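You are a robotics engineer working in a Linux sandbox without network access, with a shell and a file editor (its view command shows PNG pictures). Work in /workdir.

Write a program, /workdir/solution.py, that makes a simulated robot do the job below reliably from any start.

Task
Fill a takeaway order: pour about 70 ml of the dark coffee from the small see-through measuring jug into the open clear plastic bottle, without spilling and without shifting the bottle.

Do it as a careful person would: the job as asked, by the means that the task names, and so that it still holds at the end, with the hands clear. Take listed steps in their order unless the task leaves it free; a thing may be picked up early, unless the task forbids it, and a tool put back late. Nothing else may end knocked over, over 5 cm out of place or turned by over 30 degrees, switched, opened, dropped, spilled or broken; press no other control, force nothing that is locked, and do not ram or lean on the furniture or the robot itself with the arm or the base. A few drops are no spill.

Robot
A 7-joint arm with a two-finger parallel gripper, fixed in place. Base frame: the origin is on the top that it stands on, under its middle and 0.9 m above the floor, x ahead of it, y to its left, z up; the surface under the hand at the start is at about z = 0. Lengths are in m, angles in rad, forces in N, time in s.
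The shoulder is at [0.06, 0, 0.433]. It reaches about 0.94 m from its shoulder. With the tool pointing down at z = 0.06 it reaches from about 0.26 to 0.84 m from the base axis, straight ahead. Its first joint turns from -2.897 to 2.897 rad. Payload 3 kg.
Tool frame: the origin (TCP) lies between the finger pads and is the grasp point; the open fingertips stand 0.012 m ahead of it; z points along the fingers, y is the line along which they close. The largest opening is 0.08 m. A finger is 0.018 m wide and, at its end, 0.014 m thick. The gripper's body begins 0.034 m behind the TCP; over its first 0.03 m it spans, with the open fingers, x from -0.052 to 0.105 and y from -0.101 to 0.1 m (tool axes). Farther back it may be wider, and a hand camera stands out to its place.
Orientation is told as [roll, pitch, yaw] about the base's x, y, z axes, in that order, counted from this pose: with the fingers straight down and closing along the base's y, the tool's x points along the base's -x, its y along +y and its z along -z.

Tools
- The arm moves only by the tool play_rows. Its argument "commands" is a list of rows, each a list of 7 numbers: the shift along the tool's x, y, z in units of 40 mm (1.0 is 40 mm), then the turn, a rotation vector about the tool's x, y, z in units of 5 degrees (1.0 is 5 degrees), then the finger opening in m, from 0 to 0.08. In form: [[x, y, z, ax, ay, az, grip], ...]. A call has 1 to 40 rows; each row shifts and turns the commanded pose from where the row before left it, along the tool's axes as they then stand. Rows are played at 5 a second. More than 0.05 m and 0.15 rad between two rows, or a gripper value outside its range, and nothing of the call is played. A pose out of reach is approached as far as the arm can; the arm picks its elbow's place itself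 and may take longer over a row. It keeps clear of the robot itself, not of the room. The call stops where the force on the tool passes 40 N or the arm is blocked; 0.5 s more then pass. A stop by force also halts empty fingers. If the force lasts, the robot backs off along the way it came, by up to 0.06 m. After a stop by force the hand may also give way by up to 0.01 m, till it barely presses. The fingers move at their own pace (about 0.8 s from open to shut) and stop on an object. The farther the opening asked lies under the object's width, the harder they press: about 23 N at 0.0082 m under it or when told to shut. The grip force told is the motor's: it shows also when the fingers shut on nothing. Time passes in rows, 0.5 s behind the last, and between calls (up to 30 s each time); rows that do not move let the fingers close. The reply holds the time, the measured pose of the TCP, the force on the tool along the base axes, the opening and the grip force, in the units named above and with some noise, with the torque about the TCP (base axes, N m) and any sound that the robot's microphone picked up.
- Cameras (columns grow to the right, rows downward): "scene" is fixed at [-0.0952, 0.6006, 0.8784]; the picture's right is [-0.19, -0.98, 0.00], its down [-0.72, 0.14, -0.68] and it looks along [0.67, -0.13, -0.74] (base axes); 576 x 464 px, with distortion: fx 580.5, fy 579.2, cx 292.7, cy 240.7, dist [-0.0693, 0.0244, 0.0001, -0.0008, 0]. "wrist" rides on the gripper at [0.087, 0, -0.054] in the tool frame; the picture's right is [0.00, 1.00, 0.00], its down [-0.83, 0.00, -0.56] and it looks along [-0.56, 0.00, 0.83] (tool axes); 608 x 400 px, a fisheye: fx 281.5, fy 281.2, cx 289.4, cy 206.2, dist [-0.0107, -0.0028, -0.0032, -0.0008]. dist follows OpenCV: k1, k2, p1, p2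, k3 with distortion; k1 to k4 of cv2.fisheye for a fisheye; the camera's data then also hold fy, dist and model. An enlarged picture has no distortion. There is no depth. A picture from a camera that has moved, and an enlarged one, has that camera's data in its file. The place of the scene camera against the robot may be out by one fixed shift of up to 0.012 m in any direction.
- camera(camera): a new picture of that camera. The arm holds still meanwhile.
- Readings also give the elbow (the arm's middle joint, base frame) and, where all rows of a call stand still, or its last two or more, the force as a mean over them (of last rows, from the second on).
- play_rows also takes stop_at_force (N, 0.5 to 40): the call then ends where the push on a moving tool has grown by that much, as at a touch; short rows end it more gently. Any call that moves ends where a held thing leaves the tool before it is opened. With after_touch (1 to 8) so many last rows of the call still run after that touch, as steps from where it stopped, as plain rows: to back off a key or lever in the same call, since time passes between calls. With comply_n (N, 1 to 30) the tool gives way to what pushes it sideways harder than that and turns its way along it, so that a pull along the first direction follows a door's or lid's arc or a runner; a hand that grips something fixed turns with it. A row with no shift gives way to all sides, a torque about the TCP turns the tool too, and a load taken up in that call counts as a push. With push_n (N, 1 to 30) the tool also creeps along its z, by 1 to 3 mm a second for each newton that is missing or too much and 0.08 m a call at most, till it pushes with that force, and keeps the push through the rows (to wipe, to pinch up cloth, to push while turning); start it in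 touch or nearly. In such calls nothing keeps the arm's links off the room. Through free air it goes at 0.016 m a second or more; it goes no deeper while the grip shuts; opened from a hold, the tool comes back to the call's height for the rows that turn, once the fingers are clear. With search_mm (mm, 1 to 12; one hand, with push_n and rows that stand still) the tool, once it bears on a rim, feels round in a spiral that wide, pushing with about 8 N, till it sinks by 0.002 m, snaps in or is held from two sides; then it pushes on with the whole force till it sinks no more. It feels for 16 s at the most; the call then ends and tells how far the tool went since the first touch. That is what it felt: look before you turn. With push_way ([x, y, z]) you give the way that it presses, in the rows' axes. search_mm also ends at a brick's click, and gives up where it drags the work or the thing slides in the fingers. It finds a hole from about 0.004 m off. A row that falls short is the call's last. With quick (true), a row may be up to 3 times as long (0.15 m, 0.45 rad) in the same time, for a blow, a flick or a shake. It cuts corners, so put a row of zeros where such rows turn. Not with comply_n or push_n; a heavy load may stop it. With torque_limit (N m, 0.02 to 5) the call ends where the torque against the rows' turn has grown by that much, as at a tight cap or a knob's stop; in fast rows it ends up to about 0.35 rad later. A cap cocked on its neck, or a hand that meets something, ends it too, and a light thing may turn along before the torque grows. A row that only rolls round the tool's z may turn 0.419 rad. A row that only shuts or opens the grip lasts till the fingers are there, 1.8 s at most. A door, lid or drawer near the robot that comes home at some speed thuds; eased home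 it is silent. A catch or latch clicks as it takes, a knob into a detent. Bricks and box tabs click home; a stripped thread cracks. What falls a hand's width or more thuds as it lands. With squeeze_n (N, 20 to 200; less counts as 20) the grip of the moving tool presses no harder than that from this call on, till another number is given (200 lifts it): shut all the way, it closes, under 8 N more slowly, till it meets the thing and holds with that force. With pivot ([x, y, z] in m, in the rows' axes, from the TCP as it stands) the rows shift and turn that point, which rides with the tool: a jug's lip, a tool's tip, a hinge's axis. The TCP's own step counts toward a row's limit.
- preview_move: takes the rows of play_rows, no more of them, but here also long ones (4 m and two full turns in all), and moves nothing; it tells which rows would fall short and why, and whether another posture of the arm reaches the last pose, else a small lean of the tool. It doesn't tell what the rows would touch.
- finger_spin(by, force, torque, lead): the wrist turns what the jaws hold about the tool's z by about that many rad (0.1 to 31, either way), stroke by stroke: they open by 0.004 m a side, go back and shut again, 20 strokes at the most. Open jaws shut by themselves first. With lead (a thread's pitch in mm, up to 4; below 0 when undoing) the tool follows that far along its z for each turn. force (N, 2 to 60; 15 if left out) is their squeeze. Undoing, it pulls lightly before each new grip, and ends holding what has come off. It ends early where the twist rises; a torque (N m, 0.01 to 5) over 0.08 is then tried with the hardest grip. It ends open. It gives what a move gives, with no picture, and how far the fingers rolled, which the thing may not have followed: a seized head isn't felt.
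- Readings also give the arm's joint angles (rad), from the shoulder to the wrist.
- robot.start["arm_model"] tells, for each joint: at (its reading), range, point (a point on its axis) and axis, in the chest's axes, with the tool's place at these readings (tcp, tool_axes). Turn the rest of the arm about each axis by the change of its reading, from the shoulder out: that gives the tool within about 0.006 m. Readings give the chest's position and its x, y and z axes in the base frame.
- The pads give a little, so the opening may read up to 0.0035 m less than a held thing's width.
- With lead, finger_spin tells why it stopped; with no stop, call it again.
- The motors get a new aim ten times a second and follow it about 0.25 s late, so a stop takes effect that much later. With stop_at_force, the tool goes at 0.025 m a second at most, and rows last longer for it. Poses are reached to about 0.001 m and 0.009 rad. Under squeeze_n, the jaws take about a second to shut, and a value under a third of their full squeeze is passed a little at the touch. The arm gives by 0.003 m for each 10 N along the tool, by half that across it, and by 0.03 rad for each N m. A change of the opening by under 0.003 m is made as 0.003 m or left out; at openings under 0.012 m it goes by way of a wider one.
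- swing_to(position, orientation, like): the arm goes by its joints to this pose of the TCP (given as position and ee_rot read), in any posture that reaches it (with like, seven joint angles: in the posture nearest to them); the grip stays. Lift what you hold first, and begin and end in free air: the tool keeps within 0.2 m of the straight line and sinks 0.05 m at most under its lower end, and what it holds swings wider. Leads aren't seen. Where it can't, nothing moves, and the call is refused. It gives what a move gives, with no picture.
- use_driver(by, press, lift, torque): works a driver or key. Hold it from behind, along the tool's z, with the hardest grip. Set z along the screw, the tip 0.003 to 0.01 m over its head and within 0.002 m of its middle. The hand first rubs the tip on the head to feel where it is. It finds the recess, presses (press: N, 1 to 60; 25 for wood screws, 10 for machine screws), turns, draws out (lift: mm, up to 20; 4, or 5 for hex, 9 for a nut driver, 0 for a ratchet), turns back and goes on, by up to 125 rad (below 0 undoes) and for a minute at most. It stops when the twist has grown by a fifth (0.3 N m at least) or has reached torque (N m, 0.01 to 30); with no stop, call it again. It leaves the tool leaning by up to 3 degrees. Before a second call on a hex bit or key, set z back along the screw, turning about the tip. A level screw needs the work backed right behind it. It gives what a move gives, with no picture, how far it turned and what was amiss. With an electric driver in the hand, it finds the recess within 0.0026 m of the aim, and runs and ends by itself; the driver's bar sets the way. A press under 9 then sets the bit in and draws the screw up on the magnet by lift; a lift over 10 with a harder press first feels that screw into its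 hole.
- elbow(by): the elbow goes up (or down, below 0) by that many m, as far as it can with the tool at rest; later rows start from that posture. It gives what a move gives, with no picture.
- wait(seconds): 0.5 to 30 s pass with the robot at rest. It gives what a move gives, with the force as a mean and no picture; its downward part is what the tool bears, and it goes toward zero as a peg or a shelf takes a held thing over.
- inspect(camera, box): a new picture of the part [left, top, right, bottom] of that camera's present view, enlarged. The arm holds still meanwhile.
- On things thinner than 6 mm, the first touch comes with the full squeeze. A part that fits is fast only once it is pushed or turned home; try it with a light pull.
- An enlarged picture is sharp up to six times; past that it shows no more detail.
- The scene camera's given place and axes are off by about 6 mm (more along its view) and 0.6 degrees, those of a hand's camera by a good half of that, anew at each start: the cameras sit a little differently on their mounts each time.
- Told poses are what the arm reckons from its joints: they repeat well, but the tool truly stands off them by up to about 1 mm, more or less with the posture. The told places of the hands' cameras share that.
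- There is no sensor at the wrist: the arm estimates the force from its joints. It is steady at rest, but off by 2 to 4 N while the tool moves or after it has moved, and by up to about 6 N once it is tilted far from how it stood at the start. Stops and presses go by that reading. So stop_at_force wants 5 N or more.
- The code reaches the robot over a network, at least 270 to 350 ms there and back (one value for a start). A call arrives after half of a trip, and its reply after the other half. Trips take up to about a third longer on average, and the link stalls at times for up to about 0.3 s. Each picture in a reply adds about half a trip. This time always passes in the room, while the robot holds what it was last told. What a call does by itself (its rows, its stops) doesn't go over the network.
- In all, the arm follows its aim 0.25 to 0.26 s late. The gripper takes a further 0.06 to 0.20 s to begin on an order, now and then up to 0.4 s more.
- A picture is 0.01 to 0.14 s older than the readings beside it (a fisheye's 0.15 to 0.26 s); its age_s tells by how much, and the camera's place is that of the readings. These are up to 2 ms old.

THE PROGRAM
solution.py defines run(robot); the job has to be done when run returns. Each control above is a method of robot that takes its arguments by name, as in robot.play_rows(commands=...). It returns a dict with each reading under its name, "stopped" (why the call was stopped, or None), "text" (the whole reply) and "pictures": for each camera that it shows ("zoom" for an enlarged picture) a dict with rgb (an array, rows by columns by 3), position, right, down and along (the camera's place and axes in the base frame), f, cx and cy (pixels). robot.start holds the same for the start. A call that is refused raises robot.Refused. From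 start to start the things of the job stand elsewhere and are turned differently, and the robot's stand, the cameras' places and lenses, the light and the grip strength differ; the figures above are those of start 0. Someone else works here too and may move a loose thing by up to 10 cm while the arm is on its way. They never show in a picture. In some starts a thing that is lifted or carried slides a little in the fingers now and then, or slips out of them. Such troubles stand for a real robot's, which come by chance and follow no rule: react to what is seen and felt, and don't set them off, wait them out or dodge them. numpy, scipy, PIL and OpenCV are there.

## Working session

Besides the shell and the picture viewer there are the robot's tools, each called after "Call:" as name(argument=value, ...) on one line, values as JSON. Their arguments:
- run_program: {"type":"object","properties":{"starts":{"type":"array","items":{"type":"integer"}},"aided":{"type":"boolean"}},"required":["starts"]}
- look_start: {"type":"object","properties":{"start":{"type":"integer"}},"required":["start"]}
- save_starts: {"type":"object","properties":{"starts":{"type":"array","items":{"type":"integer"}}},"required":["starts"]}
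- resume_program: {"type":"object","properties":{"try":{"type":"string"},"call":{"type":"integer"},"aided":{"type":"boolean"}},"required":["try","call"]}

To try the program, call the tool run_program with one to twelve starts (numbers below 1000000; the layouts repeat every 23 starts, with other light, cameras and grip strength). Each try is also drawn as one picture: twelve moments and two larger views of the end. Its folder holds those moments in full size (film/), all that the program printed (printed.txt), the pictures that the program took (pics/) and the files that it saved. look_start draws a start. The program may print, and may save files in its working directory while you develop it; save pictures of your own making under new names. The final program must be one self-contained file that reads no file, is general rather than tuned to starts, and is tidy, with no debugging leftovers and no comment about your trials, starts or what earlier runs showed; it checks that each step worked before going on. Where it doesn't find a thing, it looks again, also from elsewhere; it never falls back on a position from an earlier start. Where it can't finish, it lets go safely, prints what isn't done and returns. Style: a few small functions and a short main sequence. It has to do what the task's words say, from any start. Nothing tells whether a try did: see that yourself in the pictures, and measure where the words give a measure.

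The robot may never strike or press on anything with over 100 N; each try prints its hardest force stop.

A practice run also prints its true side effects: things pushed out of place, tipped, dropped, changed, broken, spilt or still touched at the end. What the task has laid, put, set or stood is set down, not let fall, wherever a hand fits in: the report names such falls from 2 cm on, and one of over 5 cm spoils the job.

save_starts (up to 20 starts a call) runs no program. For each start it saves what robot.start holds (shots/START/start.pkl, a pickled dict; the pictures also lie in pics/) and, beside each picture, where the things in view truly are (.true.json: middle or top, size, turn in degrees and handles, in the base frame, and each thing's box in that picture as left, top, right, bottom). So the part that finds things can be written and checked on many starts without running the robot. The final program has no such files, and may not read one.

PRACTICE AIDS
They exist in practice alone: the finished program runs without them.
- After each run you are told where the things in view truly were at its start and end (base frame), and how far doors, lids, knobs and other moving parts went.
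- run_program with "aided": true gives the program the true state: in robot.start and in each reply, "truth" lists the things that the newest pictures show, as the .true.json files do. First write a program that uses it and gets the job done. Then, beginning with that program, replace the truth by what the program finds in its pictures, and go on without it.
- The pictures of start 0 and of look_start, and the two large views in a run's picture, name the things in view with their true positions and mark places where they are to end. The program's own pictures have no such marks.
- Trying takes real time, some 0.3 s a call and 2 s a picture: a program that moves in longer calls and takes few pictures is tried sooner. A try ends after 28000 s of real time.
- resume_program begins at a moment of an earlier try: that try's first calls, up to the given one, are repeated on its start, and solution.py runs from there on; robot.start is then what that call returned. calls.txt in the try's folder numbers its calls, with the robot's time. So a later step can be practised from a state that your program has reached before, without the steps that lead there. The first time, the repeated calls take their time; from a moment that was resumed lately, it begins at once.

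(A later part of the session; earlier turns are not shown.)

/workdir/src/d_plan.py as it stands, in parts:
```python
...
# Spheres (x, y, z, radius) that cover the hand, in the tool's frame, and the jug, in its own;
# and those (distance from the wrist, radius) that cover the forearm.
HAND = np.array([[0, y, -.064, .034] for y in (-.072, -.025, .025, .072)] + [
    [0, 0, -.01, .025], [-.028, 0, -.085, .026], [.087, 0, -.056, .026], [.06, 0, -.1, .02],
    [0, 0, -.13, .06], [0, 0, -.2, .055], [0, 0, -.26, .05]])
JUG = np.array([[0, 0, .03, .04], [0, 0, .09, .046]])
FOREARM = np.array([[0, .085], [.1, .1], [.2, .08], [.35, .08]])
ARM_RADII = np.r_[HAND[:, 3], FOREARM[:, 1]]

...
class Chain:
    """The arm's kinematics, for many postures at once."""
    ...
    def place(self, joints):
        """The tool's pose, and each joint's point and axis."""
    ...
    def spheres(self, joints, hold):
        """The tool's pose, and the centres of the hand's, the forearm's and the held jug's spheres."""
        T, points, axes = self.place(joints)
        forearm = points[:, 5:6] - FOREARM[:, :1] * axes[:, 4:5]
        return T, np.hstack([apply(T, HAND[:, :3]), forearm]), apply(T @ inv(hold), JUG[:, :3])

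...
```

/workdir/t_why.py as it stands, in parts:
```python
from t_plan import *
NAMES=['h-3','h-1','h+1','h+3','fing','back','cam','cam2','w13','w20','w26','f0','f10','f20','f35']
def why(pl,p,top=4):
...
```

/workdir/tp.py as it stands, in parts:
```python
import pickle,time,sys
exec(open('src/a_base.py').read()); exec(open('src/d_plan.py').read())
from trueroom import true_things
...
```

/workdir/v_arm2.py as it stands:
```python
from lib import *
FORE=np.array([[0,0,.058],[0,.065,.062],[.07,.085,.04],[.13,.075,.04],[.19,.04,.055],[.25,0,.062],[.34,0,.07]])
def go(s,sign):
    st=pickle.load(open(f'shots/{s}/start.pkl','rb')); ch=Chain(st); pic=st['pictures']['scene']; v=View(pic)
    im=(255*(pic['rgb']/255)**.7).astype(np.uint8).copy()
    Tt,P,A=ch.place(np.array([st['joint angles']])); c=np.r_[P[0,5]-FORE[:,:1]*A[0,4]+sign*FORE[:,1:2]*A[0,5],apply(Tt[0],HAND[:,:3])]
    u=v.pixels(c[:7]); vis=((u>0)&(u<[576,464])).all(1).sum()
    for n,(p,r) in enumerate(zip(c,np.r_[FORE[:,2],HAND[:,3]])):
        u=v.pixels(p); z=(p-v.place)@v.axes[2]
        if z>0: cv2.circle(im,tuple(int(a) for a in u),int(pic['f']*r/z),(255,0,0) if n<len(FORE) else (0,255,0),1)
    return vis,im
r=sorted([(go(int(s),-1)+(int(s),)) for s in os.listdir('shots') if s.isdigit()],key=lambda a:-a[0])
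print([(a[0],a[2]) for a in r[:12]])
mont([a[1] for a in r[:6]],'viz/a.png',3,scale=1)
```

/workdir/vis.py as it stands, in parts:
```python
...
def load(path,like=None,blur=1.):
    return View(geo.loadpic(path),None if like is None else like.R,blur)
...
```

View /workdir/viz/a.png

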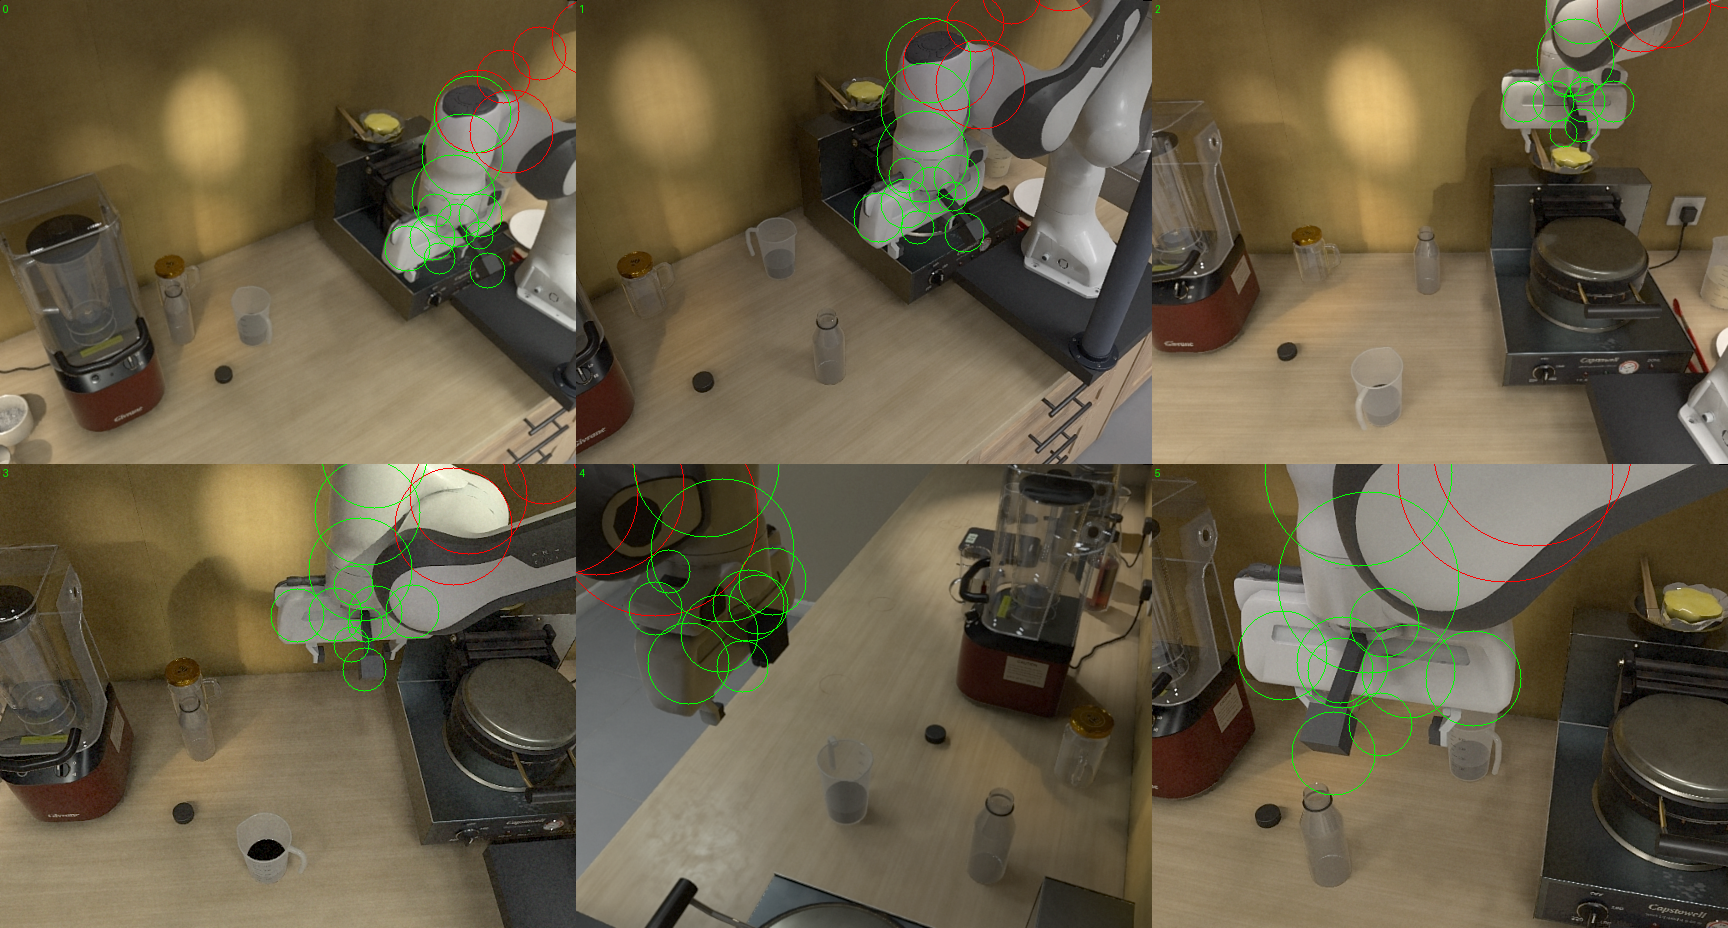

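```bash
cd /workdir; python - <<'EOF'
from lib import *
st=pickle.load(open('shots/15/start.pkl','rb')); ch=Chain(st); print(st['arm_model']); print(st['joint angles'])
for q in ([0,0,0,0,0,0,0],[0,0,0,np.pi/2,0,0,0]):
    T,P,A=ch.place(np.array([q],float)); print(T[0]); print(np.c_[P[0],A[0]])
EOF
```

```text
{'at': [0.94544, -0.31643, 0.67998, 2.40855, 0.23318, 0.99693, 1.46852], 'range': [[-2.86234, 2.86234], [-1.72788, 1.72788], [-2.86234, 2.86234], [0.10472, 3.03687], [-2.86234, 2.86234], [-0.57596, 3.12414], [-3.64774, 2.07694]], 'point': [[0.06, 0.0, 0.0], [0.06, 0.0, 0.0], [0.0024, -0.0797, 0.3004], [-0.0039, 0.0001, 0.3203], [0.0135, 0.366, 0.1786], [0.0135, 0.366, 0.1786], [0.0223, 0.4533, 0.0714]], 'axis': [[0.0, 0.0, 1.0], [-0.8107, 0.5854, 0.0], [-0.1821, -0.2523, 0.9504], [-0.9802, -0.0292, -0.1956], [0.0837, 0.8346, -0.5444], [-0.9951, 0.0986, -0.0019], [0.0017, -0.0019, -1.0]], 'slides': [False, False, False, False, False, False, False], 'tcp': [0.0225, 0.4531, -0.0286], 'tool_axes': [[-1.0, -0.0034, -0.0017], [-0.0034, 1.0, -0.0019], [0.0017, -0.0019, -1.0]]}
[0.946, -0.316, 0.681, 2.409, 0.234, 0.997, 1.468]
[[ 1.     0.     0.    -0.028]
 [-0.     1.     0.     0.   ]
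 [-0.    -0.     1.     1.34 ]
 [ 0.     0.     0.     1.   ]]
[[ 0.06   0.     0.433  0.     0.     1.   ]
 [ 0.06   0.     0.433  0.     1.     0.   ]
 [ 0.06   0.     0.749  0.    -0.     1.   ]
 [ 0.143 -0.     0.749  0.     1.     0.   ]
 [ 0.06  -0.     1.133  0.     0.     1.   ]
 [ 0.06  -0.     1.133  0.     1.    -0.   ]
 [-0.028  0.     1.24   0.     0.     1.   ]]
[[-0.     0.     1.     0.734]
 [ 0.     1.    -0.    -0.   ]
 [-1.     0.    -0.     0.919]
 [ 0.     0.     0.     1.   ]]
[[ 0.06   0.     0.433  0.     0.     1.   ]
 [ 0.06   0.     0.433  0.     1.     0.   ]
 [ 0.06   0.     0.749  0.    -0.     1.   ]
 [ 0.143 -0.     0.749  0.     1.     0.   ]
 [ 0.527 -0.     0.832  1.    -0.    -0.   ]
 [ 0.527 -0.     0.832  0.     1.    -0.   ]
 [ 0.634 -0.     0.919  1.    -0.    -0.   ]]
```

```bash
cd /workdir; sed -i 's/go(int(s),-1)/go(int(s),1)/' v_arm2.py; python v_arm2.py
```

```text
[(np.int64(4), 15), (np.int64(3), 14), (np.int64(2), 3), (np.int64(2), 13), (np.int64(2), 6), (np.int64(1), 36), (np.int64(1), 12), (np.int64(1), 4), (np.int64(0), 39), (np.int64(0), 23), (np.int64(0), 33), (np.int64(0), 8)]
```

View /workdir/viz/a.png

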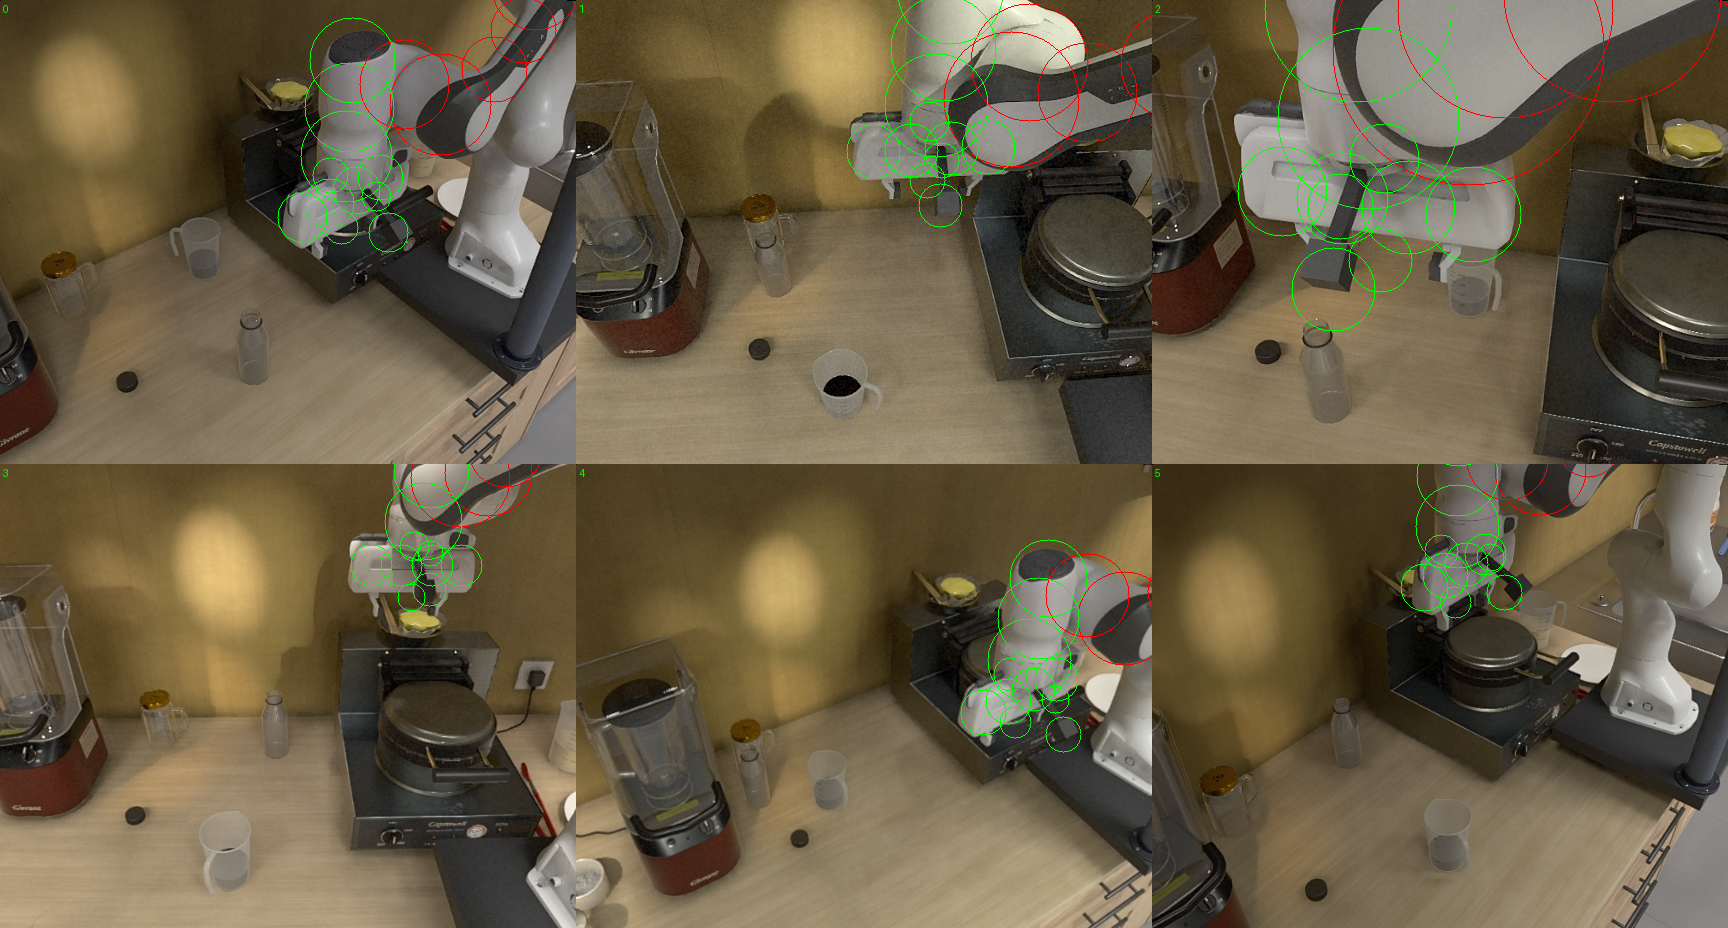

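```bash
cd /workdir; python - <<'EOF'
import re
p='src/d_plan.py'; s=open(p).read()
s=s.replace("""# and those (distance from the wrist, radius) that cover the forearm.""","""# and those (back from the wrist, along the wrist's axis, radius) that cover the forearm.""")
s=s.replace("""FOREARM = np.array([[0, .085], [.1, .1], [.2, .08], [.35, .08]])
ARM_RADII = np.r_[HAND[:, 3], FOREARM[:, 1]]""","""FOREARM = np.array([[0, 0, .062], [0, .07, .064], [.07, .087, .045], [.13, .075, .045], [.19, .035, .06], [.26, 0, .068], [.35, 0, .08]])
ARM_RADII = np.r_[HAND[:, 3], FOREARM[:, 2]]""")
s=s.replace("""forearm = points[:, 5:6] - FOREARM[:, :1] * axes[:, 4:5]""","""forearm = points[:, 5:6] - FOREARM[:, :1] * axes[:, 4:5] + FOREARM[:, 1:2] * axes[:, 5:6]""")
open(p,'w').write(s)
p='t_why.py'; s=open(p).read()
s=s.replace("'f0','f10','f20','f35'","'f0','fside','f7','f13','f19','f26','f35'")
open(p,'w').write(s)
EOF
export OMP_NUM_THREADS=1; (python t_plan.py 0 1 2 3 4 5 6 7 8 9 10 > o1.txt 2>&1 &) ; python t_plan.py 11 12 13 14 15 16 17 18 19 20 21 22 > o2.txt 2>&1; sleep 5; cat o1.txt o2.txt
```

```text
 0 8s P22/49 s11 m24 h2
 1 9s P0/8 s9 m22 h2
 2 11s P0/42 s15 m30 h2
 3 6s P0/0 s-10 m8 h2 || later P0/34 s19 m35 h2 by 0.16 m 95 deg | first Mrim176/0 s17 m35 h2
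 4 11s P0/35 s21 m35 h2
 5 10s P0/22 s18 m35 h2
 6 12s P30/71 s-8 m13 h6 || later P26/69 s-4 m14 h3 by 0.06 m -9 deg | first M-22/35 s12 m15 h2
 7 10s P-51/70 s-24 m11 h4 || later P0/65 s15 m35 h2 by 0.05 m -26 deg | first Mrim232/0 s17 m35 h2
 8 10s P0/22 s15 m34 h5
 9 10s P0/28 s15 m29 h2
10 10s P-51/53 s-16 m13 h3 || later P0/33 s19 m35 h2 by 0.20 m 171 deg | first Mrim55/-23 s7 m31 h2
11 8s P0/8 s14 m30 h3
12 9s P0/24 s8 m16 h2
13 11s P0/51 s20 m35 h2
14 9s P-26/70 s3 m23 h2 || later P0/70 s10 m33 h2 by 0.06 m -67 deg | first M-51/35 s20 m35 h2
15 10s P0/11 s14 m33 h3
16 9s P0/2 s9 m18 h2
17 12s P0/32 s20 m35 h2
18 10s P46/35 s-6 m18 h2 || later P0/47 s20 m35 h2 by 0.01 m 108 deg | first M52/35 s17 m28 h2
19 11s P20/35 s11 m35 h3
20 6s P0/18 s-116 m-16 h2 || later P20/51 s16 m35 h2 by 0.02 m -144 deg | first Mrim168/0 s16 m35 h2
21 9s P0/60 s17 m35 h2
22 10s P0/47 s-106 m-15 h2 || later P-29/72 s-13 m8 h3 by 0.07 m 138 deg | first M0/26 s20 m35 h2
```

```bash
cd /workdir; python showlog.py runs/024_start201 2>&1 | grep -v neck | head -70; python showlog.py runs/024_start200 2>&1 | grep -v neck | head -30
```

```text
PLAN [  0. -32.] goal None lift 0.03
#35 t56.2 tilt 0.0/0.2/None ml 121.0 q0.69 0.96 [-0.6 -0.   0.6] [ 0.2  0.2 -0. ] w9.6 dJ 
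#38 t59.0 tilt 0.0/0.2/None ml 121.6 q0.70 0.96 [-0.5  0.   1. ] [ 0.2  0.2 -0. ] w9.6 dJ 
#41 t65.8 tilt 8.8/8.7/None ml 120.7 q0.64 0.96 [-0.7 -0.1  0.4] [ 0.1  0.2 -0.1] w9.6 dJ 
#44 t72.8 tilt 2.8/5.0/None ml 117.7 q0.56 0.96 [-2.6  0.3  0.2] [ 0.4 -1.8  0.1] w9.6 dJ 
#47 t77.4 tilt 12.2/12.2/None ml 114.9 q0.50 0.96 [-7.5  0.5  0.3] [ 0.4 -1.9  0.1] w9.6 dJ 
#48 t77.4 tilt 12.2/12.3/None ml 115.3 q0.50 0.96 [-7.5  0.6  0.5] [ 0.5 -2.   0.1] w9.6 dJ 
#50 t81.9 tilt 2.8/6.1/None ml 117.5 q0.53 0.96 [-3.7  0.5  0.7] [ 0.4 -4.8  0.1] w9.6 dJ 
#52 t88.7 tilt 8.8/10.5/None ml 120.6 q0.66 0.96 [-1.5  0.4  1.2] [ 0.3 -6.8  0.1] w9.6 dJ 
#54 t95.2 tilt 0.0/2.8/None ml 118.9 q0.73 0.96 [-1.2  0.2  1.4] [ 0.1 -9.4 -0. ] w9.6 dJ 
#56 t97.8 tilt 0.0/2.5/None ml 119.1 q0.73 0.96 [-1.8  0.2  2.1] [ -0.1 -11.9  -0. ] w9.6 dJ 
PLAN [  0. -32.] goal None lift 0.03
#98 t168.2 tilt 0.0/0.1/None ml 121.2 q0.69 0.96 [-0.8  0.  -0. ] [0.  0.2 0.1] w9.9 dJ 
#101 t171.0 tilt 0.0/0.1/None ml 121.0 q0.69 0.96 [-1.   0.2 -0.3] [0.1 0.2 0.2] w9.9 dJ 
#104 t177.6 tilt 8.7/8.9/None ml 120.9 q0.64 0.96 [-1.3  0.1 -0.1] [-0.   0.1  0.1] w9.9 dJ 
#107 t184.3 tilt 17.4/17.6/None ml 119.4 q0.62 0.96 [-0.7  0.4 -0.7] [ 0.3 -0.   0.2] w9.9 dJ 
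#110 t187.9 tilt 19.4/19.2/None ml 120.5 q0.64 0.96 [-1.2  0.5 -0.3] [0.3 0.  0.3] w9.9 dJ 
#113 t193.2 tilt 45.0/45.4/None ml 116.3 q0.71 0.96 [-0.1  0.3 -1.4] [-0.  -0.3  0.2] w9.9 dJ 
#116 t198.5 tilt 61.4/62.0/None ml 102.8 q0.74 0.95 [-0.6  0.3 -1. ] [ 0.1 -0.8  0.2] w9.9 dJ 
#118 t201.3 tilt 62.7/61.6/None ml 106.1 q0.75 0.95 [-1.2  0.5 -0.5] [0.2 0.  0.2] w9.9 dJ 
#120 t204.1 tilt 64.0/63.5/None ml 110.1 q0.74 0.95 [-1.8  0.5 -0.1] [0.3 0.7 0.3] w9.9 dJ 
#122 t206.8 tilt 65.3/66.5/None ml 102.5 q0.75 0.95 [-0.2  0.7 -1.6] [ 0.2 -0.7  0.3] w9.9 dJ 
#124 t209.6 tilt 66.6/65.5/None ml 103.1 q0.75 0.95 [-1.6  0.4 -0.1] [0.3 0.4 0.3] w9.9 dJ 
#126 t212.3 tilt 67.9/67.0/None ml 100.6 q0.75 0.95 [-1.7  0.6  0.8] [0.2 1.1 0.3] w9.9 dJ 
#128 t215.2 tilt 69.2/67.3/None ml 88.6 q0.75 0.91 [-3.4  0.4  2.9] [-0.1  3.1  0.2] w9.6 dJ 
#130 t218.2 tilt 70.5/76.5/None ml 11.5 q0.74 0.54 [ 0.5  0.3 -3.9] [-1.  -2.6  0. ] w9.6 dJ 
#132 t223.7 tilt 45.0/42.6/None ml 58.0 q0.70 0.95 [-0.3  0.2 -1. ] [ 0.1 -0.3  0.1] w9.6 dJ 
#135 t230.4 tilt 68.0/67.9/None ml 48.5 q0.75 0.95 [-0.8  0.4 -0.9] [ 0.  -0.4  0.1] w9.6 dJ 
#137 t232.7 tilt 68.7/68.5/None ml 49.1 q0.75 0.95 [-1.   0.5 -0.6] [ 0.  -0.1  0.2] w9.6 dJ 
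#139 t235.1 tilt 69.4/68.6/None ml 50.7 q0.75 0.95 [-1.4  0.5  0.3] [0.2 0.5 0.2] w9.6 dJ 
#141 t237.6 tilt 70.1/70.8/None ml 49.6 q0.75 0.95 [-1.3  0.6  0.1] [0.2 0.2 0.2] w9.6 dJ 
#143 t239.9 tilt 70.8/70.7/None ml 49.4 q0.75 0.95 [-1.3  0.6 -0.2] [0.1 0.3 0.2] w9.6 dJ 
#145 t242.2 tilt 71.5/71.5/None ml 50.8 q0.75 0.95 [-2.   0.6 -0.9] [0.4 0.2 0.2] w9.6 dJ 
#147 t244.5 tilt 72.2/72.0/None ml 50.7 q0.75 0.95 [-1.   0.7 -0.2] [0.3 0.8 0.2] w9.6 dJ 
#149 t246.9 tilt 72.9/72.7/None ml 47.0 q0.74 0.95 [-1.9  0.6  0.1] [0.2 0.7 0.2] w9.6 dJ 
#151 t249.2 tilt 73.6/74.2/None ml 43.4 q0.75 0.95 [-1.1  0.5  0. ] [0.  0.4 0.1] w9.6 dJ 
#153 t251.7 tilt 74.3/74.4/None ml 37.7 q0.74 0.95 [-1.8  0.5  0.2] [0.1 0.4 0.2] w9.6 dJ 
#155 t256.8 tilt 45.0/45.4/None ml 45.5 q0.71 0.95 [-0.1  0.6 -1. ] [ 0.1 -0.2  0.2] w9.6 dJ 
#158 t262.0 tilt 19.4/19.4/None ml 50.0 q0.64 0.96 [-1.2  0.7 -0.5] [ 0.3 -0.1  0.2] w9.6 dJ 
#160 t265.1 tilt 17.4/17.6/None ml 49.0 q0.62 0.96 [-0.7  0.8 -0.8] [ 0.4 -0.   0.2] w9.6 dJ 
#162 t271.2 tilt 8.7/8.6/None ml 48.8 q0.64 0.96 [-1.   0.2 -0.3] [ 0.2 -0.   0.1] w9.6 dJ 
#164 t277.3 tilt 0.0/0.2/None ml 50.2 q0.70 0.96 [-0.6  0.3 -0.1] [ 0.1 -0.1  0.1] w9.6 dJ 
#166 t279.6 tilt 0.0/0.1/None ml 50.5 q0.70 0.96 [-0.8  0.3 -0.2] [ 0.2 -0.1  0.1] w9.6 dJ 
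PLAN [0. 0.] goal None lift 0.02
#35 t61.2 tilt 0.0/0.7/None ml 117.6 q0.59 0.96 [ 0.7 -0.3 -0.3] [-0.1 -0.7 -0.2] w9.7 dJ 
#38 t64.3 tilt 0.0/0.6/None ml 113.6 q0.69 0.96 [-9.4 -0.3 19.9] [ 0.2 -1.  -0.1] w9.4 dJ 
#39 t64.3 tilt 0.0/0.8/None ml 114.5 q0.69 0.96 [-9.4 -0.3 19.7] [ 0.3 -1.1 -0.1] w9.4 dJ 
#41 t68.1 tilt 0.0/0.4/None ml 115.0 q0.70 0.96 [-9.5  0.1 19.7] [ 0.3 -1.3 -0.1] w9.4 dJ 
PLAN [0. 0.] goal None lift 0.02
#84 t144.6 tilt 0.0/1.2/None ml 117.4 q0.60 0.96 [-1.9  0.1  2.2] [ 0.4  1.4 -2.3] w9.7 dJ 
#87 t147.7 tilt 0.0/0.4/None ml 117.3 q0.60 0.96 [-2.   0.1  2.4] [ 0.6  1.4 -2.3] w9.7 dJ 
#90 t152.8 tilt 2.7/3.8/None ml 9.2 q0.59 0.41 [-2.6  2.1 -0.3] [-0.3  0.3 -1.9] w9.2 dJ 
#93 t158.0 tilt 4.8/8.7/None ml 51.4 q0.58 0.69 [-16.1   3.4  13. ] [ 4.  -2.2 -1.5] w9.2 dJ 
#94 t158.0 tilt 4.8/10.0/None ml 85.3 q0.50 0.96 [-16.6   2.3  13.7] [ 7.8 -0.6 -1.7] w9.2 dJ 
#96 t164.7 tilt 2.7/7.3/None ml 108.8 q0.60 0.95 [-12.    1.1  17.6] [ 7.6 -5.3 -1.5] w9.2 dJ 
#98 t169.8 tilt 0.0/3.1/None ml 114.6 q0.68 0.96 [-15.5  -0.1  21.9] [ 6.3 -2.3 -1.9] w9.2 dJ 
#100 t172.5 tilt 0.0/0.5/None ml 115.6 q0.69 0.96 [-15.7  -0.1  21.5] [ 6.1 -2.3 -1.9] w9.2 dJ 
PLAN [0. 0.] goal [0.3 0.6 0.  2.7 0. ] lift 0.02
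PLAN [0. 0.] goal [0.3 0.6 0.  2.7 0. ] lift 0.02
#185 t373.3 tilt 0.0/1.3/None ml 116.8 q0.63 0.96 [-1.7  0.1  1.9] [ 0.   1.3 -0.6] w9.7 dJ 
#188 t376.4 tilt 0.0/0.1/None ml 115.6 q0.64 0.95 [-2.3  0.3  1.9] [ 0.2  1.3 -0.6] w9.7 dJ 
#191 t380.5 tilt 0.1/0.3/None ml 115.9 q0.66 0.96 [-2.3  0.2  3.1] [ 0.3  1.4 -0.6] w9.7 dJ 
#194 t384.8 tilt 0.0/0.2/None ml 115.8 q0.64 0.96 [-2.9  0.3  2.6] [ 0.2  1.5 -0.6] w9.7 dJ 
#197 t387.6 tilt 0.0/0.2/None ml 116.5 q0.64 0.96 [-2.5  0.4  2.3] [ 0.2  1.6 -0.6] w9.7 dJ 
#199 t387.6 tilt 0.0/0.1/None ml 116.2 q0.63 0.96 [-2.5  0.4  2.3] [ 0.2  1.6 -0.6] w9.7 dJ 
PLAN [  0. -32.] goal None lift 0.03
#245 t467.4 tilt 0.0/0.2/None ml 116.3 q0.58 0.96 [-0.7  0.2  0.4] [ 0.4  0.2 -0.2] w9.7 dJ 
#248 t470.6 tilt 0.0/0.2/None ml 116.5 q0.60 0.96 [-1.   0.2  0.6] [ 0.4  0.3 -0.2] w9.7 dJ 
#251 t476.3 tilt 17.0/17.5/None ml 115.6 q0.61 0.96 [-0.8  0.1 -0.1] [ 0.3 -0.1 -0.2] w9.7 dJ 
#254 t481.7 tilt 0.7/0.4/None ml 116.6 q0.61 0.96 [-1.2  0.   0.6] [ 0.3  0.4 -0.2] w9.7 dJ 
#257 t485.7 tilt 5.6/5.1/None ml 116.5 q0.61 0.96 [-0.7  0.1  0.8] [ 0.3  0.4 -0.2] w9.7 dJ 
#260 t492.8 tilt 45.0/46.1/None ml 112.9 q0.73 0.96 [ 0.   0.2 -0.3] [ 0.2 -0.6 -0.2] w9.7 dJ 
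#263 t498.6 tilt 61.7/61.1/None ml 102.6 q0.76 0.96 [-0.8  0.2  0.1] [ 0.3 -0.  -0.2] w9.7 dJ 
```

```bash
cd /workdir; cat t_neck.py | head -50; cat v_n.py v_bot.py; cat runs/024_start200/printed.txt
```

```text
from lib import *
for d,n in (('runs/019_start73',24),('runs/019_start70',24),('runs/018_start105',26)):
    O=[o for o in all_views(d) if o.get('parts')==['neck']]; o=O[0]; v=vw(o); true=O[-1]['scene'].bottle; rng=np.random.default_rng(0); res=[]
    for k in range(12):
        s,q=refit(Scene(np.eye(4),true+[*rng.uniform(-.016,.016,2),0],np.zeros(6)),[(v,'neck')],(.025,.008,.002),bottle=.03); res.append('%.2f/%.1f'%(q[0],1000*norm(s.bottle-true)))
    print(*res); res=[]
    for k in range(12):
        a=rng.uniform(0,7); p=true+rng.uniform(.012,.06)*outward(a); s,q=refit(Scene(np.eye(4),p,np.zeros(6)),[(v,'neck')],(.004,.002,.002),bottle=.03); res.append('%.2f/%.1f'%(q[0],1000*norm(s.bottle-p)))
    print(' wrong',*res)
from lib import *
d=sys.argv[1]; ns=[int(a) for a in sys.argv[2:]]; ims=[];lab=[]
for o in all_views(d):
    if o['n'] in ns:
        v=vw(o); im=draw(v,o.get('scene'),parts=('neck',) if o.get('parts')==['neck'] else ('rim','handle','coffee','neck'),k=(1.25 if len(ns)<=4 else 1) if v.fisheye else 500/v.image.shape[0]); ims.append(im); lab.append('#%d ml%.0f %s'%(o['n'],o.get('ml',0),np.round(o.get('q',0),2)))
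mont(ims,'viz/a.png',2 if len(ims)<=4 else 3 if len(ims)<=12 else 4,scale=1 if len(ims)<=4 else .85 if len(ims)<=12 else .66,labels=lab)
from lib import *
def bottle_pics(d):
    L=pickle.load(open(d+'/log.pkl','rb')); V=all_views(d)
    held=[o for o in V if 'key' in o]
    k=max(held,key=lambda o:o['key'][4])['key'] if held else np.zeros(5)
    last=[o for o in V if len(o.get('parts',[]))==8]
    o=last[-1]; sc=o['scene']; i=V.index(o)
    zs=[p for p in V[:i+1] if 'zoom' in p['file']][-4:]
    return sc,k,zs,last[0]['scene']
def level_in_bottle(v,sc):
    # near-side wall, brightness against height
    a=np.arctan2(*(v.place-sc.bottle)[1::-1])+np.linspace(-.7,.7,21); z=np.arange(-.005,.07,.0005)
    P=sc.bottle+keys(.03*np.cos(a),.03*np.sin(a),z[:,None])
    return z,np.nanmean(v.sample(v.pixels(P,sc.mount)),1)
if __name__=='__main__':
    ims=[];lab=[]
    for d in sys.argv[1:]:
        sc,k,zs,s0=bottle_pics(d)
        for o,half in ((zs[1],.1),(zs[3],.06)):
            v=vw(o); im=(255*(v.picture['rgb']/255.)**.55).astype(np.uint8).copy()
            top=sc.bottle+BOTTLE_HEIGHT*UP
            p=v.pixels(np.array([top-.04*outward(k[3]),top-.022*outward(k[3])]),sc.mount).astype(int); cv2.arrowedLine(im,tuple(map(int,p[0])),tuple(map(int,p[1])),(255,0,0),1)
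            if half>.08:
                a=np.arctan2(*(v.place-sc.bottle)[1::-1])
                for ml in (0,60,70,80):
                    for s in (-1.2,1.2):
                        u=v.pixels(sc.bottle+keys(.03*np.cos(a+s),.03*np.sin(a+s),.004+ml/2620),sc.mount); cv2.circle(im,tuple(map(int,u)),1,(0,255,0) if ml==70 else (255,255,0),-1)
            c=v.pixels(sc.bottle+(.09 if half>.08 else .14)*UP,sc.mount); r=int(v.picture['f']*half/norm(v.place-top))
            ims.append(cv2.resize(cv2.getRectSubPix(im,(2*r,2*r),tuple(map(float,c))),(480,480))); lab.append('%s %.0f->%.0f'%(d[5:],s0.ml,sc.ml))
    mont(ims,'viz/a.png',4 if len(ims)>2 else 2,scale=1 if len(ims)<=8 else .8,labels=lab)
t37 pour [0. 0.] 0.005 ml 115
Looking again, since the jug has slid far in the fingers.
t119 pour [0. 0.] 0.005 ml 115
Looking again, since the jug has slid far in the fingers.
t223 move [0. 0.] 0.005 ml 115
Looking again, since the handle is not between the fingers.
t326 move [0. 0.] 0.009 ml 116
t444 pour [  0. -32.] 0.025 ml 116
```

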